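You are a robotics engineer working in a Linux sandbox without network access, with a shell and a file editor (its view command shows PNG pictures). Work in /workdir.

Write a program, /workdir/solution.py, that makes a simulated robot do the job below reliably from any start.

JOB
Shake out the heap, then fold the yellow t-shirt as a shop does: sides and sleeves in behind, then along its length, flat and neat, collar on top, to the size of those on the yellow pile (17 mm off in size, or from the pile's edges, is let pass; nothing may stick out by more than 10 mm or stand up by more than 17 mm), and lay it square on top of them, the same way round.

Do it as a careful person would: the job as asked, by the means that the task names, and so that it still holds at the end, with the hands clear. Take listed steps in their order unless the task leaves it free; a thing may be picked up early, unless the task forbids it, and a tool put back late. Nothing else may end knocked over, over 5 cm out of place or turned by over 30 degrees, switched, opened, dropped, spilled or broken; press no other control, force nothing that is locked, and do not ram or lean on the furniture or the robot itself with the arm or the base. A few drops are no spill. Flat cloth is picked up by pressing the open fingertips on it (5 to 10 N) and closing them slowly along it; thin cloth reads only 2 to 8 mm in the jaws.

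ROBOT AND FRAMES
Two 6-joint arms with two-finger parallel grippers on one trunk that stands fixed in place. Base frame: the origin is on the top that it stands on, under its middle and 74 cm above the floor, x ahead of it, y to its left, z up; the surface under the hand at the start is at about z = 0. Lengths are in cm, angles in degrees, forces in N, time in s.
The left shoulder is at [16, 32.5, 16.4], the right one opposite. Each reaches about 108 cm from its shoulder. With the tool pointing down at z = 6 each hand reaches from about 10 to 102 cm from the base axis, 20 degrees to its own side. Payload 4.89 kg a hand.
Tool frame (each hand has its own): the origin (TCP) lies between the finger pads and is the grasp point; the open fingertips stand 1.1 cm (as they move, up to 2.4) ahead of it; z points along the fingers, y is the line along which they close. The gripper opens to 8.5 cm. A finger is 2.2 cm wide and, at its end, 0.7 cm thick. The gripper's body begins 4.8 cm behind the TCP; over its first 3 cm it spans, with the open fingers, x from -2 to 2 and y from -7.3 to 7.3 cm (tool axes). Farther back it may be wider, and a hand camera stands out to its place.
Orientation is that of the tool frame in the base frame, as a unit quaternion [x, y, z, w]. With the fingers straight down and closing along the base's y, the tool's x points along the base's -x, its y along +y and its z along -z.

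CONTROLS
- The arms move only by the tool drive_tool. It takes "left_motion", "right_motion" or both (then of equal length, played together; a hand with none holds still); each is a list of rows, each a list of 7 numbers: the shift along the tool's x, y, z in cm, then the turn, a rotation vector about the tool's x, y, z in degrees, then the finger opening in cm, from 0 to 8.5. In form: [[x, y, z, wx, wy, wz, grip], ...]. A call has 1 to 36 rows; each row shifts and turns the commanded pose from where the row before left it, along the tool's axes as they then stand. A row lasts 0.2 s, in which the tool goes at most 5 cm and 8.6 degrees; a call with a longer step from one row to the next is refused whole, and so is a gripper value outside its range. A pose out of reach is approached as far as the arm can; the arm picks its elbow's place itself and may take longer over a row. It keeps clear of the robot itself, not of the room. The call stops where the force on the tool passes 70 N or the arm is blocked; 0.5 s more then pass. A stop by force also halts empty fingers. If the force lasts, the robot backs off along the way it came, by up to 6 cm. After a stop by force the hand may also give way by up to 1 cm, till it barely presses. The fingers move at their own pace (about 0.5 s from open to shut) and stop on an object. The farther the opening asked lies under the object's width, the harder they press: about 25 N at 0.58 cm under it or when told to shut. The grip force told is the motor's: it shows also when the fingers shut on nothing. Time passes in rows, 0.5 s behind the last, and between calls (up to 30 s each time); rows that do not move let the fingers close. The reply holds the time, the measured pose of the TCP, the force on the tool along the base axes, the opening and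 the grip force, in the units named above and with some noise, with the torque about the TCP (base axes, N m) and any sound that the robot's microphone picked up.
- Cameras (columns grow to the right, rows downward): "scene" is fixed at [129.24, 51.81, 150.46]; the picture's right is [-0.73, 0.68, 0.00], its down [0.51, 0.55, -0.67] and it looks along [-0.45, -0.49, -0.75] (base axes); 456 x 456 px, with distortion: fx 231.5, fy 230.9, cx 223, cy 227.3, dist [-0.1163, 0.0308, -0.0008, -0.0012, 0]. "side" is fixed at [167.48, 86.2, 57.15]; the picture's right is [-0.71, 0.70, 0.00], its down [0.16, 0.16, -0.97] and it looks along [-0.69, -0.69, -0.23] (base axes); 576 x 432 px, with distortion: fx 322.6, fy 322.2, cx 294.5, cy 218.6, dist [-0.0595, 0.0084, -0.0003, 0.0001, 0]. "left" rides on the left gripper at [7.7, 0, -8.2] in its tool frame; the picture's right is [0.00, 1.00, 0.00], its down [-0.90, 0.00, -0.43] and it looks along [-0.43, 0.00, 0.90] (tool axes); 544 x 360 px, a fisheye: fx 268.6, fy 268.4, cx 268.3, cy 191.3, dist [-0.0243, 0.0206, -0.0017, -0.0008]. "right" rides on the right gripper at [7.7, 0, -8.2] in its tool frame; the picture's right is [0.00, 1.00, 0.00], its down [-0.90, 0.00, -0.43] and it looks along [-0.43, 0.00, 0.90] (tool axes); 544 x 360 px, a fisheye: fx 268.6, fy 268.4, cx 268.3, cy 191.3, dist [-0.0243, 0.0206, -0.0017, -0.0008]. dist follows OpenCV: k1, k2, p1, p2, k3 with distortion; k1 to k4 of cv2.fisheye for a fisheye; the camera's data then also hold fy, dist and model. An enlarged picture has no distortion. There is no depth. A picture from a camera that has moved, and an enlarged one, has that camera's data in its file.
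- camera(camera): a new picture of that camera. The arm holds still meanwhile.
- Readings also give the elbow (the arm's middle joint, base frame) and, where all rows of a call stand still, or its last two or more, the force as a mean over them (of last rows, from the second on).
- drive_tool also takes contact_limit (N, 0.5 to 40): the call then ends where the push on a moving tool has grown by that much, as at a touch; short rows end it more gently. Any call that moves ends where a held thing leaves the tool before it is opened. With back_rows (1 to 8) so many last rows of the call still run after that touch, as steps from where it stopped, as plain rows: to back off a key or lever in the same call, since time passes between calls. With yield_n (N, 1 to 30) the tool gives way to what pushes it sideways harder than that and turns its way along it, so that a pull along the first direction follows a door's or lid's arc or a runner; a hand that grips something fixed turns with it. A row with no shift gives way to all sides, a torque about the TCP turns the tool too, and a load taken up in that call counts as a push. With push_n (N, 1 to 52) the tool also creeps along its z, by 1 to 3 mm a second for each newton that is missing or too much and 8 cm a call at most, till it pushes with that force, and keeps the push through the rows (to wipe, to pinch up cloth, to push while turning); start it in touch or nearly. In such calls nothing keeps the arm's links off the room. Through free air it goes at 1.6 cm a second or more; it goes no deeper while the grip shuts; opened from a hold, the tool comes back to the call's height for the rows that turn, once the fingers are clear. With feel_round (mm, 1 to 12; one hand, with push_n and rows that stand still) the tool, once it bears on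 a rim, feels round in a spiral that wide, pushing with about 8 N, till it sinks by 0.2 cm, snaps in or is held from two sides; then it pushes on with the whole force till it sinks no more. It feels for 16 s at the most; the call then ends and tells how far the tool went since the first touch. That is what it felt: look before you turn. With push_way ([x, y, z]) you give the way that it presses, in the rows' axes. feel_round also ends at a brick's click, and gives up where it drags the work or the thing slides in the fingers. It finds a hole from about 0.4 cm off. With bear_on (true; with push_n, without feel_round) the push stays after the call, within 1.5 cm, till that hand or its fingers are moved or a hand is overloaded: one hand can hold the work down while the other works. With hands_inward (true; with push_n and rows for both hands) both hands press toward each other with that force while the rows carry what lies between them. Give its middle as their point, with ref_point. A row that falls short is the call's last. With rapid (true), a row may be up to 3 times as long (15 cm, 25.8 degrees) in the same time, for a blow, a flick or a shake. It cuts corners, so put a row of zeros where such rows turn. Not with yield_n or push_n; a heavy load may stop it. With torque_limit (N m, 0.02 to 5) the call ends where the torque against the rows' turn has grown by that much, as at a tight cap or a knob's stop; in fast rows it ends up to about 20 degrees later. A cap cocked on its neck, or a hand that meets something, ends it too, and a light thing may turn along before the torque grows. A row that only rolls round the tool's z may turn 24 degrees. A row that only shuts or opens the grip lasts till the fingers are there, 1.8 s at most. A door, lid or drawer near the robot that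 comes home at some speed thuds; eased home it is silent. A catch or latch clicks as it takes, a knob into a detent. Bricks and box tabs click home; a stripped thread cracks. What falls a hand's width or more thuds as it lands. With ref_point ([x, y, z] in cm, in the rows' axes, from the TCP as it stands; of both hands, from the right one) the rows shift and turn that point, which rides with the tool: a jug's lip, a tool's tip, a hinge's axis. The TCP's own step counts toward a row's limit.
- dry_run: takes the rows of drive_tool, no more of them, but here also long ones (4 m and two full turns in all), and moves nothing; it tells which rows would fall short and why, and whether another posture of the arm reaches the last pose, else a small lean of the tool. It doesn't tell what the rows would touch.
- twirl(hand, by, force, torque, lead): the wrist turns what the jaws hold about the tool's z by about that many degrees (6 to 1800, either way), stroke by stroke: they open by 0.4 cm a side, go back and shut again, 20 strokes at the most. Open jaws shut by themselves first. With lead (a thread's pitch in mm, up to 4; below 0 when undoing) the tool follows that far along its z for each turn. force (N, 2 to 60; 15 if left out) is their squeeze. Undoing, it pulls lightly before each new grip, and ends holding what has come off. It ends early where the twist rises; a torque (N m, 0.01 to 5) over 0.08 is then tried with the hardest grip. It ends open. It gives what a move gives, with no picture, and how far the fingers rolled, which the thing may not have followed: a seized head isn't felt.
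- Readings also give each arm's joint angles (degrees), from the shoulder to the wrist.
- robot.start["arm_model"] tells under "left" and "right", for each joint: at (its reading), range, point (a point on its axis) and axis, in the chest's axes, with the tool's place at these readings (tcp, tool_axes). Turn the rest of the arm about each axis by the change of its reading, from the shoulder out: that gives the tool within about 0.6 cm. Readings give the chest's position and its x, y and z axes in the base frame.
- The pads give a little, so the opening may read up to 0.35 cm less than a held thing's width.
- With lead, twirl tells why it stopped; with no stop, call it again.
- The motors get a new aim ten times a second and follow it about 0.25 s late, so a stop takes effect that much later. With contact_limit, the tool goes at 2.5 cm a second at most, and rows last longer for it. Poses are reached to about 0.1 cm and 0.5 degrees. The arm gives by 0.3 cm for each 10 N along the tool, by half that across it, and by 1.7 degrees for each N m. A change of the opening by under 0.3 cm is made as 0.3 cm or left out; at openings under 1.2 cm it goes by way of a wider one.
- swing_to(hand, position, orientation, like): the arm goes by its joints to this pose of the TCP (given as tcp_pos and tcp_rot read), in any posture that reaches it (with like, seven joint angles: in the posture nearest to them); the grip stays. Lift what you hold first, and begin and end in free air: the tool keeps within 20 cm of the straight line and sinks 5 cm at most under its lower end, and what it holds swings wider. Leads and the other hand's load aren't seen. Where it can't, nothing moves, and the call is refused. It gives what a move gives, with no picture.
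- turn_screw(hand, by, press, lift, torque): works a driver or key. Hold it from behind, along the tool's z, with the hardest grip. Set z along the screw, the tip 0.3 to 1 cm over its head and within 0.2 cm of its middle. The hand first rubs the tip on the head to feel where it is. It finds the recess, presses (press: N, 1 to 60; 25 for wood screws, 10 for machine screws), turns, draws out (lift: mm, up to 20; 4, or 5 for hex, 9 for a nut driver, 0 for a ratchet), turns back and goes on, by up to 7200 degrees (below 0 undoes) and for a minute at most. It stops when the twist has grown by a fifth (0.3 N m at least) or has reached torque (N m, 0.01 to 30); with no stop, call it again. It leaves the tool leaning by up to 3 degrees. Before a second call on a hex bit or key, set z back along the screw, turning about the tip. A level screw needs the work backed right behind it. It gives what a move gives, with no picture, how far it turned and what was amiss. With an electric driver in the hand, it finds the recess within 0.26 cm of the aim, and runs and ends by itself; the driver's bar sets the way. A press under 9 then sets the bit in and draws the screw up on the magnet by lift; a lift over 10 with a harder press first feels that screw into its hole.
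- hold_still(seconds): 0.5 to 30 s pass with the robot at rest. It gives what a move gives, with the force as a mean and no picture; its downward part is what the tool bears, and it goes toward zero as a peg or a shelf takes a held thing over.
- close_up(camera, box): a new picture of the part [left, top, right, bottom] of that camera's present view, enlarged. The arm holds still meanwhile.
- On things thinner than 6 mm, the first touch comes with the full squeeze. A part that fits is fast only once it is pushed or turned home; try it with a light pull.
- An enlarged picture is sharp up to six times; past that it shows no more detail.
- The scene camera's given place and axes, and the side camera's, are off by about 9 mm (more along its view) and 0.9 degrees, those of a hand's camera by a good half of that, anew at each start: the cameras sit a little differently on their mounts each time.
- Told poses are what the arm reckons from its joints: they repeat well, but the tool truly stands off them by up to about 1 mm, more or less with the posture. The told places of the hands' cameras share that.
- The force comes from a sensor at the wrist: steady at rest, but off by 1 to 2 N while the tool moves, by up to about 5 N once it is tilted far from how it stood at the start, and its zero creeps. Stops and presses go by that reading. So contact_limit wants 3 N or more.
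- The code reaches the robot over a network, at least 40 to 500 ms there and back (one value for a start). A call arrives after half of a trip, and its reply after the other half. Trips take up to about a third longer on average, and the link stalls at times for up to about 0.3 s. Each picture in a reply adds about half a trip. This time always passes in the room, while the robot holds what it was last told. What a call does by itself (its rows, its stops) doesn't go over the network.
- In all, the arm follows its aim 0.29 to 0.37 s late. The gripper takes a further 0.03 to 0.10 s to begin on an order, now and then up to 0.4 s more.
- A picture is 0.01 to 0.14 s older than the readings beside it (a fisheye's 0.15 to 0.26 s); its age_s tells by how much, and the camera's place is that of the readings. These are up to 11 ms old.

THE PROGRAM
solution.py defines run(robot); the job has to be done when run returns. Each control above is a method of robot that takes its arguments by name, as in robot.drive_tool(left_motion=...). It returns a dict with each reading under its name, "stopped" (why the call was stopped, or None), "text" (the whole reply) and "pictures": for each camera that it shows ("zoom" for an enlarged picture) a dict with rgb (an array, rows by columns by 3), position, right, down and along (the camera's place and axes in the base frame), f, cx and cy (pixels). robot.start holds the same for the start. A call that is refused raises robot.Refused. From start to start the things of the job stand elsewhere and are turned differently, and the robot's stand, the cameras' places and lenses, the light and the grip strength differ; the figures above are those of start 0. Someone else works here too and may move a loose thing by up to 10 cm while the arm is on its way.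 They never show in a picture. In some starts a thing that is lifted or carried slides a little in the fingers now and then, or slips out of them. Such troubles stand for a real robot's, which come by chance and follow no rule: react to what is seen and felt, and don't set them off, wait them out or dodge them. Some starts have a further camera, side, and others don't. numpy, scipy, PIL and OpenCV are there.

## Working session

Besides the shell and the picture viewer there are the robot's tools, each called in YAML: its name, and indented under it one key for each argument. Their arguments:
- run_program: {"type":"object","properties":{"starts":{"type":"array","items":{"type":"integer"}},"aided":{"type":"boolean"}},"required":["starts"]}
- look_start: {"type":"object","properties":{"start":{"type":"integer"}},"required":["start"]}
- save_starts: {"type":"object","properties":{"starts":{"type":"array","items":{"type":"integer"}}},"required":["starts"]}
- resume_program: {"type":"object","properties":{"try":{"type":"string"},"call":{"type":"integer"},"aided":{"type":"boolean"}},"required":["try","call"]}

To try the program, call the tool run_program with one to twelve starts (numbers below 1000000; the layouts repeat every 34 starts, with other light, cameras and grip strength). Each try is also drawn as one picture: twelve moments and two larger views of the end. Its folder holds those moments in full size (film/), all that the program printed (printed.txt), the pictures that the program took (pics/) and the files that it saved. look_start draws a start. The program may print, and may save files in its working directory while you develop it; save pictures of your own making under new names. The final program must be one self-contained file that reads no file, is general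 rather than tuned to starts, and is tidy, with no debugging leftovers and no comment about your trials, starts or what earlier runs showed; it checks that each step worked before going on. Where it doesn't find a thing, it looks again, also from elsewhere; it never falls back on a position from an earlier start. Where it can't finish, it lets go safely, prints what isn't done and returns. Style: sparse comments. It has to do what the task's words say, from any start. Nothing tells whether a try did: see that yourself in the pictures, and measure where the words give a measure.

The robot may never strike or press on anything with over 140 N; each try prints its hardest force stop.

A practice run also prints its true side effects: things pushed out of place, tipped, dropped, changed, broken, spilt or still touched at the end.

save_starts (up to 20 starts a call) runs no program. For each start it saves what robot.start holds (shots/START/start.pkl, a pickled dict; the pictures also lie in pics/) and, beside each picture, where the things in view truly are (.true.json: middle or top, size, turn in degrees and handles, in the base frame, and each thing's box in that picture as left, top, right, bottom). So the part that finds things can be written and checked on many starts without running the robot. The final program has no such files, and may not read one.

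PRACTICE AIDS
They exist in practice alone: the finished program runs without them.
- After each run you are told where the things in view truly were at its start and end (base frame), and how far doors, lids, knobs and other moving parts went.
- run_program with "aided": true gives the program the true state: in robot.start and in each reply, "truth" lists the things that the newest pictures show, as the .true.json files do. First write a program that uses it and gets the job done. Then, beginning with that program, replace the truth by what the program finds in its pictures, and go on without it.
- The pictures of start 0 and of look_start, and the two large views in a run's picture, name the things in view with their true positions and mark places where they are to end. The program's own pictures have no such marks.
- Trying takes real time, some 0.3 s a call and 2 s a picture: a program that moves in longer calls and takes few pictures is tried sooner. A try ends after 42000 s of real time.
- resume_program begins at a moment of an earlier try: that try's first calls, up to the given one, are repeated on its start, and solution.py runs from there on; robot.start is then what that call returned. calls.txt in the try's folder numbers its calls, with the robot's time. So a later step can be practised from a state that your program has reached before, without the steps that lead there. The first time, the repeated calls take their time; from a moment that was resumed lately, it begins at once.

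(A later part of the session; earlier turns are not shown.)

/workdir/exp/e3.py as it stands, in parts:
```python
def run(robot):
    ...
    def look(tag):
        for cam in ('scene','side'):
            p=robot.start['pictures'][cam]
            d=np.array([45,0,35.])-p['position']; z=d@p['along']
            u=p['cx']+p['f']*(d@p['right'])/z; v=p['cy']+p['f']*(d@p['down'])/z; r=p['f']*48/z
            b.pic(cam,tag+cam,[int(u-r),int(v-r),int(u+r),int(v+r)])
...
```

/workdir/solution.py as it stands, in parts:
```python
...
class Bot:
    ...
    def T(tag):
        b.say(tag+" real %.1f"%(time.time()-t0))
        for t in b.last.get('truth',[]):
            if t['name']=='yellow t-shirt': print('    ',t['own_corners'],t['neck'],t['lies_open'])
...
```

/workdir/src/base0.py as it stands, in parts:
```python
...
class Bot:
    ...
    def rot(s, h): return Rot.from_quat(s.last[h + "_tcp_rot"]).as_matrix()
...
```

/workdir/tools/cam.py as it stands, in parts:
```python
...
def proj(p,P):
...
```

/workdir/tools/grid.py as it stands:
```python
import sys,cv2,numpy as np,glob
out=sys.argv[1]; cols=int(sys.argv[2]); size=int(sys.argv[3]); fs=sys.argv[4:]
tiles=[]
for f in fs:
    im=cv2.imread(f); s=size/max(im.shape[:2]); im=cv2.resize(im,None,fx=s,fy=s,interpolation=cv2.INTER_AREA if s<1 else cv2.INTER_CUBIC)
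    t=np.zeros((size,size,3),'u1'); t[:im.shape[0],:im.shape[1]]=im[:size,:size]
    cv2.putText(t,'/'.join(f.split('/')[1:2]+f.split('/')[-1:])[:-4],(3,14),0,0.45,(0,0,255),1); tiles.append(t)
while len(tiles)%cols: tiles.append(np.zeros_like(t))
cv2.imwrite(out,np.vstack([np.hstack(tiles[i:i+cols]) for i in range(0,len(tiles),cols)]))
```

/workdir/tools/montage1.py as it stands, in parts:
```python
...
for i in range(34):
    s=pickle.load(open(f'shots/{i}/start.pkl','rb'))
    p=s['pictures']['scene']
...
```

run_program:
  starts: [9,29,21]
  aided: true

```text
start 9: the program ran to its end; ended at 22 s after 9 calls; force stops 0; side effects: kid tee is still touched; picture: runs/005_start9/film.png
truly, at the start (base frame, cm): yellow t-shirt middle [44.8, -10.1, 3.2], its own corners (two of the hem, then the upper outer ends) [[36.9, -10.5, 0.1], [44.1, -9.6, 0.1], [49.7, -19.9, 0.1], [39.3, -2.4, 0.1]], the middle of its top edge [53.2, -12.3, 0.5], 20% lying open; folded yellow t-shirt middle [42.3, -44.8, 3.9], turned -58.0 degrees; fern print tea towel middle [61.4, 32.2, 2.9], its own corners [[50.6, 35.4, 0.1], [58.2, 25.8, 0.1], [64.9, 26.1, 0.1], [59.9, 41.2, 0.1]], 22% lying open; folded yellow t-shirt middle [42.6, -45.5, 1.8], turned -60.0 degrees; stock board middle [42.5, -45.0, 0.4], turned -59.0 degrees
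truly, at the end (base frame, cm): yellow t-shirt middle [45.7, 25.0, 30.2], its own corners (two of the hem, then the upper outer ends) [[43.4, 29.2, 23.8], [41.7, 22.0, 8.2], [51.8, 25.4, 11.2], [44.6, 28.1, 43.4]], the middle of its top edge [47.2, 20.7, 31.7], 12% lying open
wall 1798593440.1026118
above real 5.1 t=2.3 l:[40.12, -3.64, 13.95] F[0.5, 0.5, -0.1] w4.0 r:[49.02, -38.55, 19.96] F[1.1, -0.6, 0.2] w3.95
     [[36.9, -10.5, 0.1], [44.1, -9.6, 0.1], [49.7, -19.9, 0.1], [39.3, -2.4, 0.1]] [53.2, -12.3, 0.5] 0.2
near real 23.3 t=3.9 l:[40.22, -3.66, 3.27] F[-0.6, 0.8, 5.8] w4.0 r:[49.04, -38.56, 19.99] F[1.2, -0.7, 0.0] w3.95
     [[36.9, -10.6, 0.1], [44.4, -10.2, 0.1], [49.8, -19.9, 0.1], [39.3, -2.4, 0.1]] [53.3, -12.3, 0.5] 0.2
pinch real 108.3 t=7.1 l:[40.27, -3.67, 3.11] F[-0.5, -1.2, 5.8] w0.31 r:[49.04, -38.56, 19.99] F[1.2, -0.6, 0.0] w3.95
     [[36.9, -10.6, 0.2], [44.4, -10.1, 0.1], [49.8, -19.9, 0.1], [39.4, -1.7, 0.1]] [53.2, -12.3, 0.5] 0.2
clock: 7.1
left_tcp_pos: [40.27, -3.67, 3.11]
left_tcp_rot: [0.002, 1.0, -0.003, 0.001]
left_wrist_force: [-0.5, -1.2, 5.8]
left_mean force: [-0.4, -0.78, 5.99]
left_torque: [-0.1, -0.04, -0.03]
left_width: 0.31
left_finger_force: 43.5
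left_joint angles: [39.5, 24.6, 0.0, 110.5, 135.4, 89.9, 39.3]
l
pull real 179.8 t=10.2 l:[40.04, 8.42, 9.81] F[0.7, 0.1, -0.5] w0.31 r:[49.1, -18.69, 14.11] F[0.2, -0.1, 0.3] w3.95
     [[36.4, -10.6, 0.2], [42.6, -6.5, 0.2], [51.4, -12.1, 0.1], [39.8, 10.9, 1.2]] [51.9, -1.6, 0.5] 0.28
near real 226.5 t=12.8 l:[40.03, 8.43, 9.81] F[0.8, -0.3, -0.4] w0.31 r:[49.07, -18.45, 3.02] F[0.4, 0.3, 0.6] w3.95
     [[36.4, -10.6, 0.2], [42.6, -6.5, 0.2], [51.4, -12.1, 0.1], [39.8, 10.9, 1.2]] [51.9, -1.6, 0.5] 0.28
pinch real 304.8 t=16.6 l:[40.04, 8.43, 9.81] F[0.6, -0.1, -0.5] w0.31 r:[49.04, -18.4, 2.44] F[-0.7, -0.8, 6.0] w0.0
     [[36.4, -10.6, 0.2], [42.6, -6.5, 0.2], [51.4, -12.1, 0.1], [39.8, 10.9, 1.2]] [51.9, -1.6, 0.5] 0.28
lift real 376.5 t=20.3 l:[44.88, 25.05, 52.03] F[0.1, 0.1, -0.9] w0.31 r:[45.07, -25.11, 51.77] F[0.1, -0.1, -0.3] w0.0
     [[42.8, 28.9, 23.7], [41.4, 21.8, 8.2], [51.8, 25.6, 11.2], [44.5, 28.2, 43.4]] [47.0, 20.6, 31.8] 0.12
look real 396.8 t=20.3 l:[44.88, 25.05, 52.03] F[0.1, 0.1, -0.9] w0.31 r:[45.07, -25.11, 51.77] F[0.1, -0.1, -0.3] w0.0
     [[42.8, 28.9, 23.7], [41.4, 21.8, 8.2], [51.8, 25.6, 11.2], [44.5, 28.2, 43.4]] [47.0, 20.6, 31.8] 0.12
wall 1798593836.8699267

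start 29: the program ran to its end; ended at 20 s after 7 calls; force stops 0; side effects: kid tee is still touched; picture: runs/005_start29/film.png
truly, at the start (base frame, cm): yellow t-shirt middle [44.8, -10.1, 3.2], its own corners (two of the hem, then the upper outer ends) [[36.9, -10.5, 0.1], [44.1, -9.6, 0.1], [49.7, -19.9, 0.1], [39.3, -2.4, 0.1]], the middle of its top edge [53.2, -12.3, 0.5], 20% lying open; folded yellow t-shirt middle [43.1, -48.0, 3.9], turned -70.0 degrees; folded yellow t-shirt middle [43.5, -48.4, 1.8], turned -72.0 degrees; stock board middle [43.3, -48.3, 0.4], turned -71.0 degrees; fern print tea towel middle [61.4, 32.2, 2.9], its own corners [[50.6, 35.4, 0.1], [58.2, 25.8, 0.1], [64.9, 26.1, 0.1], [59.9, 41.2, 0.1]], 22% lying open
truly, at the end (base frame, cm): yellow t-shirt middle [51.8, -0.3, 43.1], its own corners (two of the hem, then the upper outer ends) [[48.6, -3.4, 38.2], [52.8, -3.0, 40.5], [58.1, -5.1, 31.0], [45.4, -2.4, 29.3]], the middle of its top edge [54.6, 1.2, 31.4], 13% lying open; folded yellow t-shirt middle [43.1, -48.0, 3.9], turned -70.0 degrees; folded yellow t-shirt middle [43.5, -48.4, 1.8], turned -72.0 degrees; stock board middle [43.3, -48.3, 0.4], turned -71.0 degrees
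wall 1798593439.9008067
grasp real 215.8 t=13.7 l:[44.8, -10.05, 9.43] F[0.1, 0.3, 0.8] w0.43 r:[55.07, -32.64, 34.51] F[0.0, 0.0, 0.0] w8.53
     [[36.9, -10.5, 0.1], [44.1, -9.6, 0.1], [49.7, -19.9, 0.1], [39.3, -2.4, 0.1]] [53.2, -12.3, 0.5] 0.21
lift real 274.9 t=17.0 l:[49.92, 0.01, 58.06] F[-0.8, 0.1, -1.5] w0.43 r:[55.07, -32.64, 34.5] F[0.0, -0.1, -0.1] w8.53
     [[49.2, -3.5, 38.4], [53.3, -3.0, 40.6], [62.4, -6.9, 32.5], [45.8, -1.8, 29.2]] [55.3, 1.2, 31.7] 0.14
shake real 325.0 t=19.6 l:[49.91, -0.03, 58.02] F[-0.1, 0.7, -1.7] w0.43 r:[55.07, -32.64, 34.5] F[0.2, -0.3, 0.0] w8.53
     [[48.4, -3.6, 38.3], [52.8, -3.2, 40.5], [58.1, -5.2, 31.0], [44.7, -2.4, 29.4]] [54.3, 0.7, 31.4] 0.13
wall 1798593772.3623576

start 21: the program ran to its end; ended at 14 s after 4 calls; force stops 0; side effects: kid tee is still touched; picture: runs/005_start21/film.png
truly, at the start (base frame, cm): yellow t-shirt middle [44.2, -11.9, 3.2], its own corners (two of the hem, then the upper outer ends) [[52.1, -11.5, 0.1], [44.9, -12.4, 0.1], [39.3, -2.1, 0.1], [49.7, -19.6, 0.1]], the middle of its top edge [35.8, -9.7, 0.5], 21% lying open; fern print tea towel middle [61.4, 32.2, 2.9], its own corners [[50.6, 35.4, 0.1], [58.2, 25.8, 0.1], [64.9, 26.1, 0.1], [59.9, 41.2, 0.1]], 22% lying open; folded yellow t-shirt middle [42.7, -46.8, 3.9], turned -71.0 degrees; folded yellow t-shirt middle [43.1, -47.1, 1.8], turned -72.0 degrees; stock board middle [42.8, -47.1, 0.4], turned -71.0 degrees
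truly, at the end (base frame, cm): yellow t-shirt middle [52.8, 9.4, 40.5], its own corners (two of the hem, then the upper outer ends) [[48.1, 6.1, 18.6], [49.0, 4.5, 33.7], [51.3, 9.7, 62.8], [58.4, 10.4, 21.6]], the middle of its top edge [49.1, 3.8, 44.5], 10% lying open; folded yellow t-shirt middle [42.7, -46.8, 3.9], turned -71.0 degrees; folded yellow t-shirt middle [43.1, -47.1, 1.8], turned -72.0 degrees; stock board middle [42.8, -47.1, 0.4], turned -71.0 degrees
truly, parts that move: brown carton back top flap turns from 90 (shut) to 0 (open) degrees: 0 at the start, 0 to 0 on the way, 0 at the end; brown carton right top flap turns from 90 (shut) to 0 (open) degrees: -0 at the start, -0 to -0 on the way, -0 at the end; brown carton front top flap turns from 90 (shut) to 0 (open) degrees: 0 at the start, 0 to 0 on the way, 0 at the end; brown carton left top flap turns from 90 (shut) to 0 (open) degrees: 0 at the start, 0 to 0 on the way, 0 at the end
wall 1798593440.4121993
grasp real 181.4 t=9.2 l:[40.08, -3.65, 2.83] F[-0.1, -1.8, 12.4] w0.49 r:[55.97, -36.14, 33.57] F[0.0, -0.2, 0.2] w8.53
     [[52.1, -11.5, 0.2], [44.6, -11.4, 0.1], [39.1, -3.4, 0.1], [49.7, -19.6, 0.1]] [35.5, -9.4, 0.4] 0.21
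lift real 250.5 t=13.3 l:[49.94, 9.62, 65.61] F[2.0, -0.2, 0.3] w0.41 r:[55.97, -36.13, 33.56] F[-0.3, 0.0, 0.0] w8.53
     [[47.9, 7.7, 18.4], [49.7, 5.2, 33.5], [51.3, 9.7, 62.9], [59.9, 11.3, 21.8]] [49.9, 4.1, 44.3] 0.12
wall 1798593708.7000854
```

```bash
cd /workdir; for s in 9 29 21; do cat runs/005_start$s/calls.txt; done; python3 tools/grid.py view/g.png 4 450 $(ls runs/005_start{9,29,21}/pics/*.png | grep -v 000_)
```

```text
1 2.3 s drive_tool
2 3.9 s drive_tool
3 7.1 s drive_tool
4 10.2 s drive_tool
5 12.8 s drive_tool
6 16.6 s drive_tool
7 20.3 s drive_tool
8 20.6 s close_up
9 21.2 s close_up
1 13.7 s drive_tool
2 17.0 s drive_tool
3 17.1 s close_up
4 17.3 s close_up
5 19.6 s drive_tool
6 19.7 s close_up
7 19.9 s close_up
1 9.2 s drive_tool
2 13.3 s drive_tool
3 13.6 s close_up
4 14.1 s close_up
```

View /workdir/view/g.png

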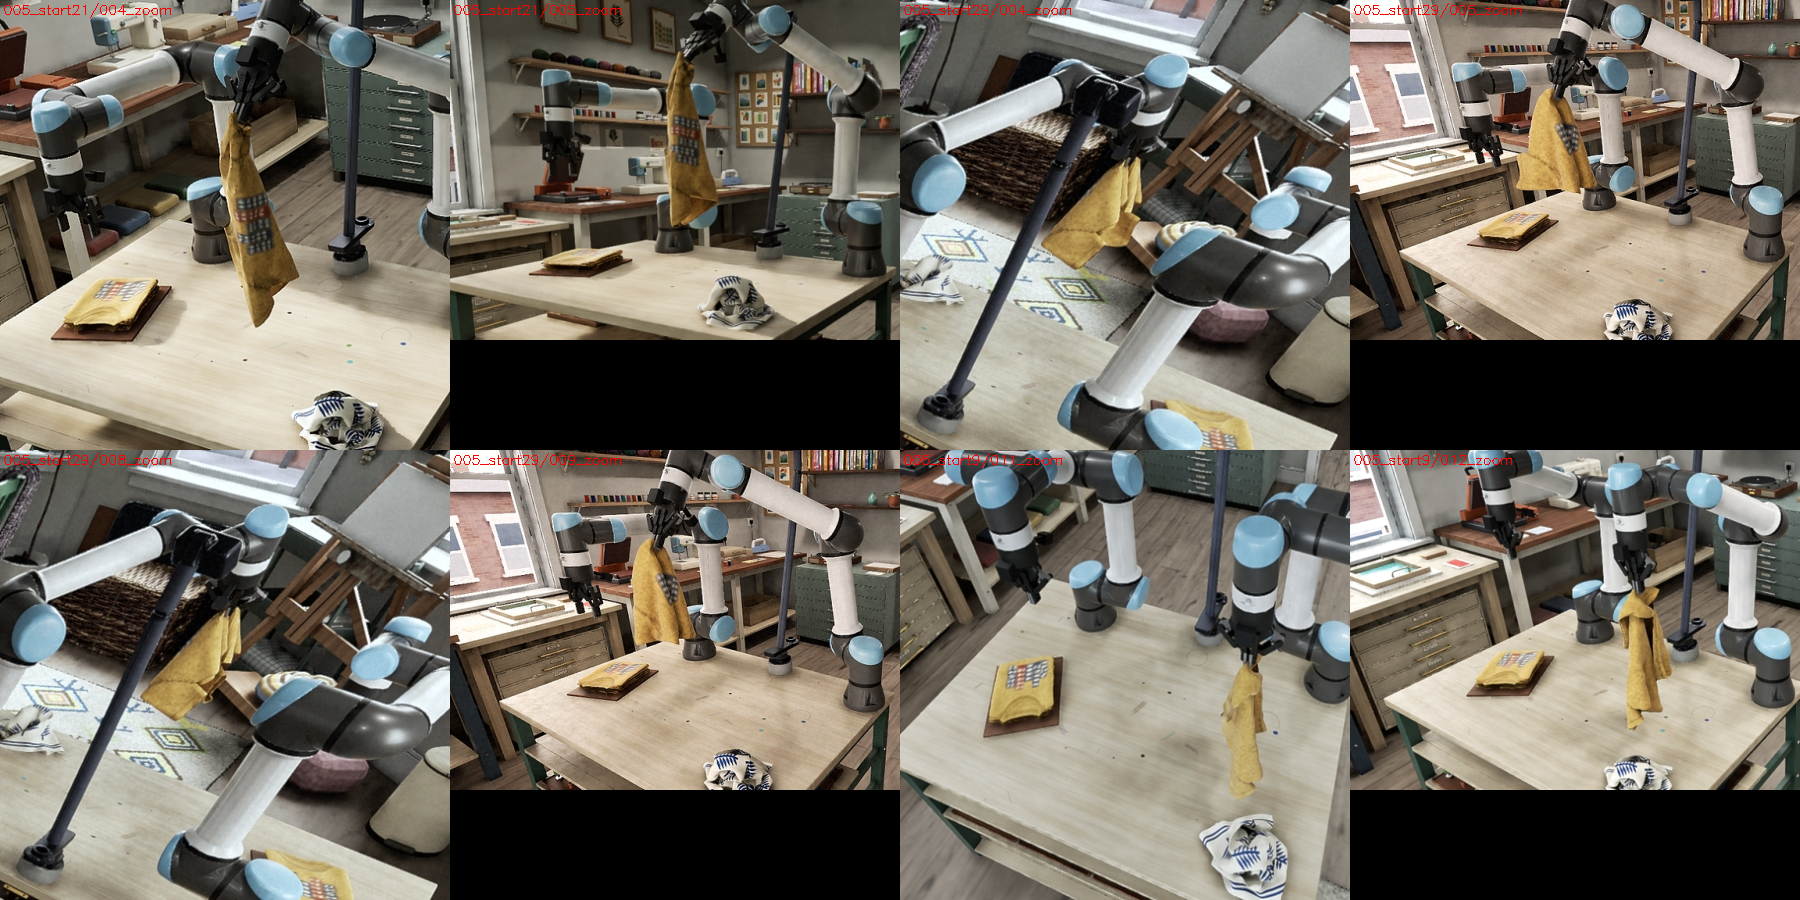

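```bash
cd /workdir; cat > tools/mast.py <<'E'
import sys,json,cv2,numpy as np,pickle
sys.path.insert(0,'tools');from cam import *
# resample pictures onto the plane y=0 and x=0
tiles=[]
for i,c in [(15,'scene'),(19,'scene'),(2,'scene'),(21,'scene'),(17,'scene'),(17,'side'),(15,'side'),(19,'side'),(2,'side'),(20,'side')]:
    p=pickle.load(open(f'shots/{i}/start.pkl','rb'))['pictures'][c]
    xs=np.arange(-40,30,0.25);zs=np.arange(120,-5,-0.25)
    X,Z=np.meshgrid(xs,zs)
    uv,ok=proj(p,np.stack([X,0*X,Z],-1))
    t=cv2.remap(p['rgb'],uv[...,0].astype('f4'),uv[...,1].astype('f4'),cv2.INTER_CUBIC)[...,::-1].copy()
    for x in range(-40,30,10): cv2.line(t,((x+40)*4,0),((x+40)*4,500),(0,0,255) if x==0 else (0,255,0),1)
    for z in range(0,120,20): cv2.line(t,(0,(120-z)*4),(20,(120-z)*4),(0,0,255),1)
    cv2.putText(t,f"{i}{c} {np.round(p['position']).astype(int)}",(2,14),0,0.45,(0,255,255),1)
    tiles.append(t)
cv2.imwrite('view/g.png',np.vstack([np.hstack(tiles[:5]),np.hstack(tiles[5:])]))
E
python3 tools/mast.py
```

```text
(no output)
```

View /workdir/view/g.png

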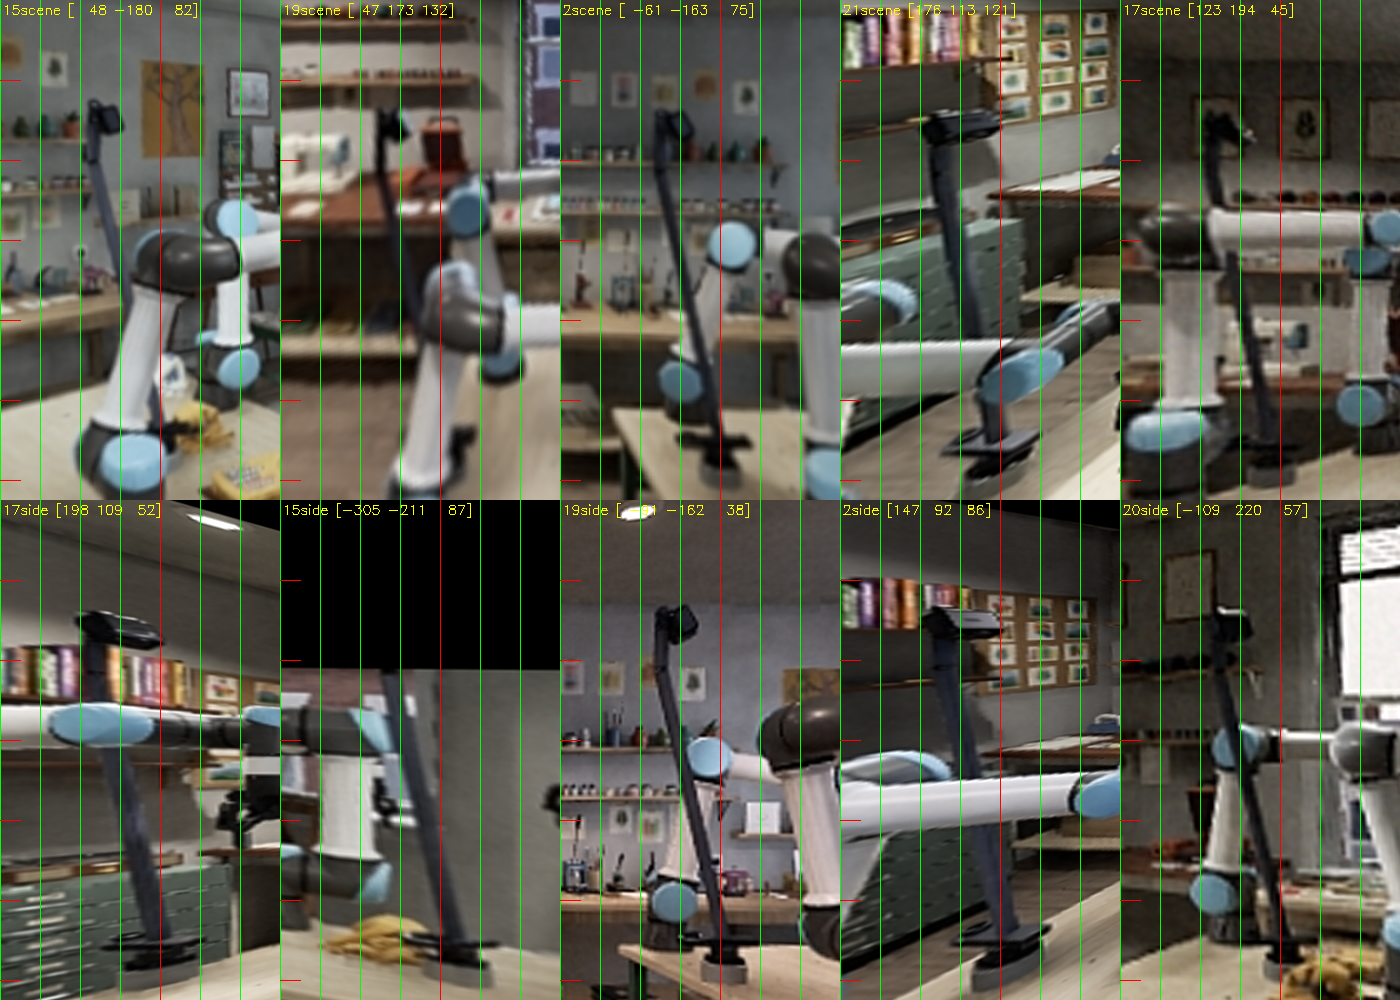

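```bash
cd /workdir; cat > src/a_head.py <<'E'
"""Shakes out a heaped t-shirt, folds it as a shop does and lays it on the pile. Lengths are in cm."""
import itertools
import math

import cv2
import numpy as np
from scipy import ndimage
from scipy.optimize import least_squares
from scipy.spatial import cKDTree
from scipy.spatial.transform import Rotation

HANDS = ("left", "right")
OTHER = {"left": "right", "right": "left"}
UP = np.array([0.0, 0.0, 1.0])


def unit(v):
    v = np.asarray(v, float)
    return v / np.maximum(np.linalg.norm(v, axis=-1, keepdims=True), 1e-9)


def dist(a, b):
    return float(np.linalg.norm(np.asarray(a, float) - b))


def heading(deg):
    return np.array([math.cos(math.radians(deg)), math.sin(math.radians(deg))])


def bearing(v):
    return math.degrees(math.atan2(v[1], v[0]))


def wrap(deg):
    return (deg + 180.0) % 360.0 - 180.0


def perp(v):
    return np.array([-v[1], v[0]])


def at(xy, z):
    return np.array([xy[0], xy[1], z], float)


def tool(yaw, lean=(0.0, 0.0)):
    """Fingers down, the camera looking along yaw; lean (degrees along x, y) tips the wrist that way."""
    upright = Rotation.from_euler("z", yaw, degrees=True).as_matrix() @ np.diag([-1.0, 1.0, -1.0])
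    return Rotation.from_rotvec([-lean[1], lean[0], 0.0], degrees=True).as_matrix() @ upright
E
cat > src/b_kin.py <<'E'


# ---------------------------------------------------------------- arm geometry

UPPER, FORE, OFFSET, WRIST, FLANGE = 42.5, 39.2, 13.4, 10.0, 24.2
MAST = np.array([[[0, 0, 0], [0, 0, 6]], [[-7, 0, 10], [4, 0, 10]], [[0, 0, 8], [-15, 0, 78]],
                 [[-13, 0, 78], [-13, 0, 90]]], float)
MAST_RADII = np.array([5.5, 4.5, 2.5, 6.0])
LINK_RADII = np.array([7.5, 6.0, 5.5, 6.0, 4.5, 4.2, 4.2, 4.2, 2.2, 2.5, 1.5])


def segment_gaps(a, b):
    """Distances between the segments a (..., m, 2, 3) and b (..., n, 2, 3), as (..., m, n)."""
    p, u = a[..., :, None, 0, :], (a[..., 1, :] - a[..., 0, :])[..., :, None, :]
    q, v = b[..., None, :, 0, :], (b[..., 1, :] - b[..., 0, :])[..., None, :, :]
    w = p - q
    uu, vv, uv, uw, vw = ((x * y).sum(-1) for x, y in ((u, u), (v, v), (u, v), (u, w), (v, w)))
    s = np.clip((uv * vw - vv * uw) / (uu * vv - uv * uv + 1e-9), 0, 1)
    t = np.clip((uv * s + vw) / (vv + 1e-9), 0, 1)
    s = np.clip((uv * t - uw) / (uu + 1e-9), 0, 1)
    return np.linalg.norm(w + s[..., None] * u - t[..., None] * v, axis=-1)


class Arm:
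    """Closed-form posture (elbow up) of one arm, with its links as capsules."""

    def __init__(self, start, hand):
        model = start["arm_model"][hand]
        self.base = np.array(model["point"][0]) + start["chest position"]
        self.side = model["axis"][0][2]
        self.limits = np.delete(np.array(model["range"]), 2, axis=0)

    def solve(self, pos, rot):
        """For arrays of poses: the joint angles, the links, and the room (cm) left by the arm's own limits."""
        x, y, z = rot[..., 0], rot[..., 1], rot[..., 2]
        wrist = pos - FLANGE * z
        d = wrist - self.base
        radius = np.hypot(d[..., 0], d[..., 1])
        az = np.arctan2(d[..., 1], d[..., 0]) - self.side * np.arcsin(np.minimum(OFFSET / (radius + 1e-9), 1))
        out = np.stack([np.cos(az), np.sin(az), 0 * az], -1)
        across = self.side * np.cross(UP, out)
        axis5 = self.side * unit(np.cross(z, across))
        elbow_end = d - WRIST * axis5
        r, h = (elbow_end * out).sum(-1), elbow_end[..., 2]
        span = np.hypot(r, h)
        bend = np.arccos(np.clip((span ** 2 - UPPER ** 2 - FORE ** 2) / (2 * UPPER * FORE), -1, 1))
        lift = np.arctan2(r, h) - np.arctan2(FORE * np.sin(bend), UPPER + FORE * np.cos(bend))
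        joints = np.degrees(np.stack([
            self.side * ((az + np.pi) % (2 * np.pi) - np.pi), lift, bend,
            lift + bend + np.arctan2(axis5[..., 2], (axis5 * out).sum(-1)),
            np.arccos(np.clip(-(z * across).sum(-1), -1, 1)),
            self.side * np.arctan2((axis5 * y).sum(-1), -(axis5 * x).sum(-1))], -1))
        base = self.base + 0 * pos
        elbow = base + UPPER * (np.sin(lift)[..., None] * out + np.cos(lift)[..., None] * UP)
        knuckle = wrist - WRIST * axis5
        lens = pos + 7.7 * x - 9.0 * z
        links = np.stack([np.stack(ends, -2) for ends in (
            (base - 16 * UP, base + UP), (base, base + 15 * across), (base + 13.8 * across, elbow + 13.8 * across),
            (elbow + 15 * across, elbow + across), (elbow + 0.7 * across, knuckle - 12.7 * across),
            (knuckle - 14 * across, knuckle), (knuckle - 1.5 * axis5, wrist), (wrist - 1.5 * z, pos - 10 * z),
            (lens - 2 * y, lens + 2 * y), (pos - 6 * z - 4.5 * y, pos - 6 * z + 4.5 * y), (pos - 4 * z, pos + z))], -3)
        joint_room = np.minimum(joints - self.limits[:, 0], self.limits[:, 1] - joints)
        joint_room[..., 4] = np.minimum(joints[..., 4], 180 - joints[..., 4]) - 15
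        own = segment_gaps(links[..., :3, :, :], links[..., 5:, :, :]) - LINK_RADII[:3, None] - LINK_RADII[5:]
        hand = segment_gaps(links[..., 4:5, :, :], links[..., 8:, :, :]) - LINK_RADII[4] - LINK_RADII[8:]
        mast = segment_gaps(MAST, links[..., 2:, :, :]) - MAST_RADII[:, None] - LINK_RADII[2:]
        room = np.minimum.reduce([joint_room.min(-1) / 2, UPPER + FORE - span, radius - OFFSET - 3,
                                  own.min((-1, -2)), hand.min((-1, -2)), mast.min((-1, -2))])
        return joints, links, room


def arms_gap(links_a, links_b):
    return (segment_gaps(links_a, links_b) - LINK_RADII[:, None] - LINK_RADII).min((-1, -2))
E
cat > tools/tk.py <<'E'
exec(open('src/a_head.py').read()+open('src/b_kin.py').read())
import pickle
for i in (0,9,14):
    s=pickle.load(open(f'shots/{i}/start.pkl','rb'))
    for h in HANDS:
        a=Arm(s,h); j,l,r=a.solve(np.array(s[h+'_tcp_pos']),Rotation.from_quat(s[h+'_tcp_rot']).as_matrix())
        print(np.round(j,1),s[h+'_joint angles'],round(r,1),np.round(l[2,1],1),s[h+'_elbow'])
for h,p,q in (('left',[50.01,-5.03,40.01],[-0.002,0.977,0,0.215]),('right',[49.96,-45.01,39.98],[0,0.977,-0.001,0.215])):
    print(np.round(Arm(s,h).solve(np.array(p),Rotation.from_quat(q).as_matrix())[0],1))
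print('expect 40.9, 10.5, 0.0, 78.8, 108.6, 105.9, 38.4 | -28.3, -23.8, 0.0, 109.6, 108.0, 78.6, -26.1')
E
python3 tools/tk.py
```

```text
[-46.7 -17.6 114.   96.3  90.2 -46.7] [-46.7, -17.6, 0.0, 114.0, 96.3, 89.8, -46.7] 10.7 [ 7.2 23.2 56.9] [-2.29, 32.2, 56.89]
[42.   8.9 81.5 90.4 89.9 42. ] [42.0, 8.9, 0.0, 81.5, 90.4, 90.0, 42.0] 14.6 [  1.6 -27.4  58.4] [10.42, -37.11, 58.4]
[16.6  7.2 84.6 91.8 90.  16.6] [16.6, 7.2, 0.0, 84.7, 91.9, 90.0, 16.6] 13.4 [ 7.2 27.3 58.6] [10.9, 39.82, 58.58]
[-22.2   2.8  87.8  90.9  89.8 -22.3] [-22.2, 2.9, 0.0, 87.8, 90.8, 90.2, -22.3] 10.8 [ 13.2 -30.   58.8] [8.21, -42.19, 58.79]
[25.4 23.1 69.1 92.3 90.  25.4] [25.4, 23.1, 0.0, 69.2, 92.3, 90.0, 25.4] 14.2 [15.1 22.4 55.5] [20.69, 34.19, 55.52]
[-21.7  -3.4  93.3  89.9  90.  -21.7] [-21.7, -3.4, 0.0, 93.2, 89.8, 90.0, -21.7] 10.8 [  8.8 -28.2  58.8] [3.89, -40.4, 58.8]
[ 40.9  10.5  78.8 108.5  74.   38.4]
[-28.3 -23.8 109.6 108.  101.4 -26. ]
expect 40.9, 10.5, 0.0, 78.8, 108.6, 105.9, 38.4 | -28.3, -23.8, 0.0, 109.6, 108.0, 78.6, -26.1
```

```bash
cd /workdir; sed -i 's/np.arccos(np.clip(-(z \* across).sum(-1), -1, 1)),/np.arccos(np.clip((z * across).sum(-1), -1, 1)),/' src/b_kin.py
cat > tools/tk.py <<'E'
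exec(open('src/a_head.py').read()+open('src/b_kin.py').read())
import pickle
s=pickle.load(open(f'shots/0/start.pkl','rb'))
a=Arm(s,'left')
np.set_printoptions(linewidth=250)
for z in (3,50):
    print('z',z,'left arm, best over yaw, upright')
    ys=np.arange(60,-50,-5)
    print('    ',' '.join('%3d'%y for y in ys))
    for x in range(80,-65,-5):
        P=np.array([[x,y,z] for y in ys],float)
        r=np.max([a.solve(P,np.broadcast_to(tool(w),(len(P),3,3)))[2] for w in range(-180,180,45)],0)
        print('%4d'%x,' '.join('%3d'%v if v>0 else '  .' for v in r))
E
python3 tools/tk.py
```

```text
z 3 left arm, best over yaw, upright
      60  55  50  45  40  35  30  25  20  15  10   5   0  -5 -10 -15 -20 -25 -30 -35 -40 -45
  80  15  16  17  17  17  17  17  16  14  13  11   9   6   4   1   .   .   .   .   .   .   .
  75  16  16  17  17  17  17  17  17  16  16  15  13  11   8   5   2   .   .   .   .   .   .
  70  16  16  17  17  17  17  17  17  16  16  16  16  15  12   9   6   2   .   .   .   .   .
  65  16  16  17  17  17  17  17  17  16  16  16  16  17  16  13   9   6   2   .   .   .   .
  60  16  16  16  17  17  17  17  17  16  16  16  16  17  17  17  13   9   5   1   .   .   .
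  55  16  16  16  17  17  17  17  17  16  16  16  17  17  17  17  16  12   8   4   0   .   .
  50  16  16  16  16  16  16  17  17  16  16  16  17  17  17  17  17  15  11   7   3   .   .
  45  15  14  13  12  12  12  13  15  16  16  17  17  17  17  17  17  15  14  10   5   1   .
  40  12  10   9   8   8   9  10  11  13  15  17  17  17  17  17  16  14  13  12   7   3   .
  35   8   7   6   5   5   5   6   8  10  12  15  17  17  17  16  14  13  11  10   9   4   0
  30   5   4   2   2   2   2   3   5   7  10  13  15  14  15  15  13  12  10   8   7   5   1
  25   3   1   .   .   .   .   0   2   5   8  11  13  12  13  13  13  11   9   7   5   3   2
  20   1   .   .   .   .   .   .   0   3   6   9   8   7   8   9  12  10   8   6   4   2   0
  15   .   .   .   .   .   .   .   .   1   4   6   3   2   3   6   8  10   7   5   2   0   .
  10   .   .   .   .   .   .   .   .   0   4   3   .   .   .   3   4   7   7   4   1   .   .
   5   .   .   .   .   .   .   .   .   0   3   1   .   .   .   .   0   4   7   4   1   .   .
   0   .   .   .   .   .   .   .   .   1   4   1   .   .   .   .   .   2   7   4   1   .   .
  -5   .   .   .   .   .   .   .   .   2   5   1   .   .   .   .   .   1   5   4   1   .   .
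 -10   2   .   .   .   .   .   .   1   4   6   2   .   .   .   .   .   2   2   3   1   .   .
 -15   0   .   0   0   .   0   2   3   6   8   4   1   .   .   .   .   .   .   0   0   .   .
 -20   .   .   1   3   3   3   5   6   8  11   7   3   .   .   .   .   .   .   .   .   .   .
 -25   .   .   0   4   6   7   8   9  11  10   6   2   .   .   .   .   .   .   .   .   .   .
 -30   .   .   .   3   7  10  11  13  13  10   7   4   2   0   .   .   .   .   .   .   .   .
 -35   .   .   .   2   5   9  12  15  15  12   9   7   5   3   1   .   .   .   .   .   .   .
 -40   .   .   .   1   4   7  10  13  15  15  12  10   7   5   3   2   1   .   .   .   .   .
 -45   .   .   .   0   3   6   9  11  13  15  14  12   9   8   6   4   3   2   1   .   .   .
 -50   .   .   .   0   2   5   7  10  12  14  15  13  11  10   8   7   5   4   0   .   .   .
 -55   .   .   .   .   2   4   6   8  10  12  14  15  13  12  10   8   4   1   .   .   .   .
 -60   .   .   .   .   1   3   5   7   9  11  13  14  13  10   7   4   1   .   .   .   .   .
z 50 left arm, best over yaw, upright
      60  55  50  45  40  35  30  25  20  15  10   5   0  -5 -10 -15 -20 -25 -30 -35 -40 -45
  80   .   .   .   .   .   .   .   .   .   .   .   .   .   .   .   .   .   .   .   .   .   .
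  75   .   .   .   .   .   .   .   .   .   .   .   .   .   .   .   .   .   .   .   .   .   .
  70   1   2   3   3   3   3   2   2   0   .   .   .   .   .   .   .   .   .   .   .   .   .
  65   5   5   6   6   6   6   6   5   4   2   1   .   .   .   .   .   .   .   .   .   .   .
  60   8   9   9  10  10   9   9   8   7   6   4   2   0   .   .   .   .   .   .   .   .   .
  55  11  12  12  12  12  12  12  11  10   8   7   5   3   0   .   .   .   .   .   .   .   .
  50  13  14  15  15  15  15  14  14  12  11   9   7   5   3   0   .   .   .   .   .   .   .
  45  16  16  16  16  17  17  17  16  15  13  12  10   7   5   2   .   .   .   .   .   .   .
  40  17  17  16  16  16  17  17  17  16  15  14  12  10   7   4   1   .   .   .   .   .   .
  35  17  15  13  12  12  13  14  16  16  16  16  14  11   9   6   3   0   .   .   .   .   .
  30  13  10   8   7   7   8  10  13  16  17  17  15  13  10   8   5   1   .   .   .   .   .
  25   9   6   4   2   2   3   6   9  12  16  17  16  14  12   9   6   2   .   .   .   .   .
  20   6   2   .   .   .   .   2   5   9  14  17  17  15  12  10   7   3   0   .   .   .   .
  15   3   .   .   .   .   .   .   2   7  12  16  14  14  13  10   7   4   1   .   .   .   .
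  10   2   .   .   .   .   .   .   1   5  10  13  12  11   9   9   8   4   1   .   .   .   .
   5   1   .   .   .   .   .   .   0   5  10  10   8   7   6   5   6   4   1   .   .   .   .
   0   2   .   .   .   .   .   .   1   6   9   6   3   3   2   1   2   4   1   .   .   .   .
  -5   4   .   .   .   .   .   .   3   8   6   2   .   .   .   .   .   1   0   .   .   .   .
 -10   2   .   1   .   .   1   3   6  10   5   0   .   .   .   .   .   .   0   .   .   .   .
 -15   0   .   2   4   4   5   7  10  10   5   0   .   .   .   .   .   .   .   .   .   .   .
 -20   .   .   1   7   9  10  12  14  11   6   2   .   .   .   .   .   0   .   .   .   .   .
 -25   .   .   0   4   9  13  16  14  11   7   3   .   .   .   .   .   .   .   .   .   .   .
 -30   .   .   .   3   7  11  14  12   8   5   1   .   .   .   .   .   .   .   .   .   .   .
 -35   .   .   .   2   5   9  12  11   8   4   1   .   .   .   .   .   .   .   .   .   .   .
 -40   .   .   .   1   4   7  10  12   9   6   3   1   0   0   .   .   .   .   .   .   .   .
 -45   .   .   .   0   3   6   9  10   9   7   6   4   2   .   .   .   .   .   .   .   .   .
 -50   .   .   .   0   2   5   7   7   6   4   3   1   .   .   .   .   .   .   .   .   .   .
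 -55   .   .   .   .   2   4   4   4   2   1   0   .   .   .   .   .   .   .   .   .   .   .
 -60   .   .   .   .   1   1   1   0   .   .   .   .   .   .   .   .   .   .   .   .   .   .
```

```bash
cd /workdir; cat > src/c_rig.py <<'E'


# ---------------------------------------------------------------- motion

class Trouble(Exception):
    """A step did not work."""


def pose(xy, z, yaw, grip, lean=(0.0, 0.0)):
    """A hand's state: place, yaw, lean along x and y, finger opening."""
    return np.array([xy[0], xy[1], z, yaw, lean[0], lean[1], grip], float)


def changed(state, shift=(0.0, 0.0), z=None, grip=None):
    state = state.copy()
    state[:len(shift)] += shift
    if z is not None:
        state[2] = z
    if grip is not None:
        state[6] = grip
    return state


def rotations(states):
    flat = states.reshape(-1, 7)
    lean = Rotation.from_rotvec(np.stack([-flat[:, 5], flat[:, 4], 0 * flat[:, 0]], -1), degrees=True)
    turn = Rotation.from_euler("z", flat[:, 3], degrees=True)
    return ((lean * turn).as_matrix() * [-1.0, 1.0, -1.0]).reshape(states.shape[:-1] + (3, 3))


def densify(keys, step=4.6, turn=8.0):
    """Key states (n, 2, 7) of both hands, the first where they stand, to one state a row."""
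    steps = np.broadcast_to(step, len(keys) - 1)
    rows = []
    for a, b, length in zip(keys, keys[1:], steps):
        d = b - a
        count = max(np.linalg.norm(d[:, :3], axis=1).max() / length, np.linalg.norm(d[:, 3:6], axis=1).max() / turn, 1)
        count = math.ceil(count - 1e-6)
        rows += [a + d * (k + 1) / count for k in range(count)]
    return np.array(rows)


class Rig:
    """Both arms, driven by states in the base frame."""

    def __init__(self, robot):
        self.robot = robot
        self.arms = [Arm(robot.start, hand) for hand in HANDS]
        self.random = np.random.default_rng(0)
        self.state = np.zeros((2, 7))
        self.state[:, 6] = [8.5 if robot.start[hand + "_width"] > 1.5 else 0.0 for hand in HANDS]
        self.read(robot.start)

    def read(self, reply):
        self.reply = reply
        for i, hand in enumerate(HANDS):
            rot = Rotation.from_quat(reply[hand + "_tcp_rot"]).as_matrix()
            lean = unit(-rot[:2, 2]) * math.degrees(math.acos(min(1.0, -rot[2, 2])))
            yaw = bearing(-(tool(0, lean) @ tool(0).T).T[:2] @ rot[:, 0])
            joints = reply[hand + "_joint angles"]
            near = self.arms[i].side * (joints[0] - joints[6])
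            give = 0.03 * max(0.0, reply[hand + "_wrist_force"][2] - 2.0)
            place = np.array(reply[hand + "_tcp_pos"]) - give * UP
            self.state[i, :6] = [*place, near + wrap(yaw - near), *lean]
        return reply

    def width(self, i):
        return self.reply[HANDS[i] + "_width"]

    def force(self, i):
        return np.array(self.reply[HANDS[i] + "_wrist_force"])

    def unwound(self, i, state):
        """The same state, with the yaw that lies within the wrist's range."""
        joints = self.arms[i].solve(state[:3], rotations(state))[0]
        near = self.arms[i].side * (joints[0] - joints[5])
        return np.array([*state[:3], near + wrap(state[3] - near), *state[4:]])

    def room(self, states):
        """The least clearance at each pair of states (..., 2, 7)."""
        solved = [arm.solve(states[..., i, :3], rotations(states[..., i, :])) for i, arm in enumerate(self.arms)]
        return np.minimum(np.minimum(solved[0][2], solved[1][2]), arms_gap(solved[0][1], solved[1][1]))

    def play(self, rows, **options):
        """Sends the states (n, 2, 7) as rows; returns why the robot stopped, or None."""
        states = np.concatenate([self.state[None], rows])
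        rots = rotations(states)
        motion = {}
        for i, hand in enumerate(HANDS):
            if np.ptp(states[:, i], axis=0).max() > 1e-6:
                before = rots[:-1, i].transpose(0, 2, 1)
                shifts = np.einsum("nij,nj->ni", before, np.diff(states[:, i, :3], axis=0))
                turns = Rotation.from_matrix(before @ rots[1:, i]).as_rotvec(degrees=True)
                motion[hand + "_motion"] = np.hstack([shifts, turns, np.clip(states[1:, i, 6:], 0, 8.5)])
        for first in range(0, len(rows) if motion else 0, 36):
            self.read(self.robot.drive_tool(**{k: m[first:first + 36].tolist() for k, m in motion.items()}, **options))
            self.state[:, 6] = rows[first:first + 36][-1, :, 6]
            if self.reply["stopped"]:
                return self.reply["stopped"]
        return None

    def follow(self, keys, step=4.6, turn=8.0, **options):
        return self.play(densify(np.concatenate([self.state[None], keys]), step, turn), **options)

    def route(self, goal, floor=17.0):
        """Key states that take the hands to the goal, clear of the robot and above what lies on the table."""
        begin, end = self.state.copy(), goal.copy()
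        moving = np.abs(goal - self.state)[:, :6].max(1) > 1.0
        for states in (begin, end):
            states[moving, 2] = np.maximum(states[moving, 2], floor)
        need = min(1.5, self.room(np.array([self.state, begin, end, goal])).min() - 0.5)
        middles = [[], [np.array([end[0], begin[1]])], [np.array([begin[0], end[1]])]]
        for attempt in range(240):
            if attempt >= len(middles):
                count = 1 + (attempt > 30) + (attempt > 120)
                vias = np.array([begin + (end - begin) * (k + 1) / (count + 1) for k in range(count)])
                for i in np.flatnonzero(moving):
                    for via in vias[:, i]:
                        base = self.arms[i].base[:2]
                        way = heading(bearing(via[:2] - base) + self.random.uniform(-30, 30))
                        via[:3] = at(base + way * self.random.uniform(25, 45), self.random.uniform(25, 50))
                middles.append(list(vias))
            keys = np.array([self.state, begin, *middles[attempt], end, goal])
            if self.room(densify(keys)).min() >= need:
                return keys[1:][np.abs(np.diff(keys, axis=0)).max((1, 2)) > 1e-6]
        raise Trouble("no free way for the arms")

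    def travel(self, left=None, right=None, floor=17.0):
        goal = np.array([self.state[i] if s is None else self.unwound(i, s) for i, s in enumerate((left, right))])
        keys = self.route(goal, floor)
        if len(keys) and (self.follow(keys) or np.abs(self.state - goal)[:, :3].max() > 2.5):
            raise Trouble("an arm did not get through")
E
cat > src/dev.py <<'E'


import pickle, time
T0 = time.time()
COUNT = [0]
def keep(name, obj):
    COUNT[0] += 1
    with open("k%03d_%s.pkl" % (COUNT[0], name), "wb") as f: pickle.dump(obj, f)
def say(rig, tag):
    L = rig.reply
    print(tag, "t=%.1f real=%.0f" % (L["clock"], time.time() - T0), *[f"{h[0]}:{L[h+'_tcp_pos']} F{L[h+'_wrist_force']} w{L[h+'_width']}" for h in HANDS], L["stopped"] or "")
def tee(rep):
    for t in rep.get("truth", []):
        if t["name"] == "yellow t-shirt": return t
E
cat > exp/e4.py <<'E'
def run(robot):
    rig=Rig(robot)
    mirror=lambda s: s*[1,-1,1,-1,1,-1,1]
    views=[pose((48,26),50,0,8.5,(8,0)), pose((42,26),48,-75,8.5,(3,-10)), pose((22,18),48,0,8.5,(45,0)), pose((45,25),45,70,8.5,(3,8))]
    for k,v in enumerate(views):
        print(rig.room(np.array([v,mirror(v)])))
        rig.travel(v,mirror(v)); say(rig,'view%d'%k)
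        for h in HANDS:
            rep=robot.camera(camera=h)
            keep(f'{h}{k}',dict(pic=rep['pictures'][h],state=rig.state.copy(),reply={a:b for a,b in rig.reply.items() if a!='pictures'},truth=rep.get('truth')))
    rng=np.random.default_rng(int(abs(robot.start['left_tcp_pos'][1])*100))
    rig.travel(pose((35,22),25,0,8.5),pose((35,-22),25,0,8.5))
    out=[]
    for n in range(60):
        goal=rig.state.copy()
        hands=[[0],[1],[0,1]][n%3]
        for i in hands:
            if len(hands)==1: goal[i,:3]=[rng.uniform(-25,25),rng.uniform(-10,45)*(1-2*i),rng.uniform(3,50)]
            else: goal[i,:3]=[rng.uniform(20,65),rng.uniform(-25,10)*(1-2*i),rng.uniform(3,40)]
            goal[i,3]=rng.uniform(-90,90); goal[i,4:6]=rng.uniform(-25,25,2)
        rows=np.array([rig.state+(goal-rig.state)*(k+1)/30 for k in range(30)])
        class Fake:
            def drive_tool(self,**kw):
                self.out=robot.dry_run(**kw); return rig.reply
        rig.robot=Fake(); rig.play(rows); res=rig.robot.out['text']; rig.robot=robot
        out.append((rows,res))
    keep('dry',out)
    for r,t in out[:3]: print(t[:300])
E
cat src/a_head.py src/b_kin.py src/c_rig.py src/dev.py exp/e4.py > solution.py
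cat > tools/fake.py <<'E'
import pickle,numpy as np,sys,os
from scipy.spatial.transform import Rotation
class Fake:
    Refused=RuntimeError
    def __init__(s,i,g):
        s.start=pickle.load(open(f'/workdir/shots/{i}/start.pkl','rb')); s.cur={k:v for k,v in s.start.items()}; s.g=g
        import json
        s.start['truth']=json.load(open(f'/workdir/shots/{i}/pics/000_scene.true.json'))['things']
        s.arms={h:g['Arm'](s.start,h) for h in('left','right')}; s.calls=0
    def drive_tool(s,**kw):
        s.cur=dict(s.cur); n=0; s.calls+=1
        for h in('left','right'):
            rows=kw.get(h+'_motion')
            if not rows: continue
            n=len(rows); assert n<=36
            p=np.array(s.cur[h+'_tcp_pos'],float);R=Rotation.from_quat(s.cur[h+'_tcp_rot']).as_matrix(); k=3 if kw.get('rapid') else 1
            for r in rows:
                assert np.linalg.norm(r[:3])<=5*k and np.linalg.norm(r[3:6])<=8.6*k and 0<=r[6]<=8.5,r
                p=p+R@np.array(r[:3]);R=R@Rotation.from_rotvec(r[3:6],degrees=True).as_matrix()
            j=s.arms[h].solve(p,R)[0]
            s.cur.update({h+'_tcp_pos':list(np.round(p,2).tolist()),h+'_tcp_rot':list(Rotation.from_matrix(R).as_quat()),h+'_width':max(0.4,rows[-1][6]),h+'_joint angles':[j[0],j[1],0,*j[2:]]})
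        s.cur['clock']+=n*.2+.7
        return s.cur
    def hold_still(s,seconds): s.cur=dict(s.cur); s.cur['clock']+=seconds; return s.cur
    def dry_run(s,**kw): return {'text':''}
    def camera(s,camera): return {'pictures':s.start['pictures'],'truth':s.start['truth']}
    def close_up(s,camera,box): return {'pictures':{'zoom':s.start['pictures'][camera]},'truth':s.start['truth']}
if __name__=='__main__':
    g={}; exec(open('/workdir/solution.py').read(),g); os.makedirs('/tmp/fk',exist_ok=True); os.chdir('/tmp/fk')
    for i in sys.argv[1:]: print('== start',i); g['run'](Fake(int(i),g))
E
python3 tools/fake.py 0 9
```

```text
== start 0
11.24399489725906
view0 t=2.5 real=0 l:[48.0, 26.0, 50.0] F[0.0, 0.0, 0.0] w8.5 r:[48.0, -26.0, 50.0] F[0.0, 0.0, 0.0] w8.5 
8.631743252438572
view1 t=5.2 real=0 l:[42.0, 26.0, 48.0] F[0.0, 0.0, 0.0] w8.5 r:[42.0, -26.0, 48.0] F[0.0, 0.0, 0.0] w8.5 
10.914692486118746
view2 t=8.1 real=0 l:[22.0, 18.0, 48.0] F[0.0, 0.0, 0.0] w8.5 r:[22.0, -18.0, 48.0] F[0.0, 0.0, 0.0] w8.5 
16.530110398654912
view3 t=11.0 real=0 l:[45.0, 25.0, 45.0] F[0.0, 0.0, 0.0] w8.5 r:[45.0, -25.0, 45.0] F[0.0, 0.0, 0.0] w8.5 



== start 9
11.24399489725906
view0 t=2.1 real=0 l:[48.0, 26.0, 50.0] F[0.0, 0.0, 0.0] w8.5 r:[48.0, -26.0, 50.0] F[0.0, 0.0, 0.0] w8.5 
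8.631743252438572
view1 t=4.8 real=0 l:[42.0, 26.0, 48.0] F[0.0, 0.0, 0.0] w8.5 r:[42.0, -26.0, 48.0] F[0.0, 0.0, 0.0] w8.5 
10.914692486118746
view2 t=7.7 real=0 l:[22.0, 18.0, 48.0] F[0.0, 0.0, 0.0] w8.5 r:[22.0, -18.0, 48.0] F[0.0, 0.0, 0.0] w8.5 
16.530110398654912
view3 t=10.6 real=0 l:[45.0, 25.0, 45.0] F[0.0, 0.0, 0.0] w8.5 r:[45.0, -25.0, 45.0] F[0.0, 0.0, 0.0] w8.5 
```

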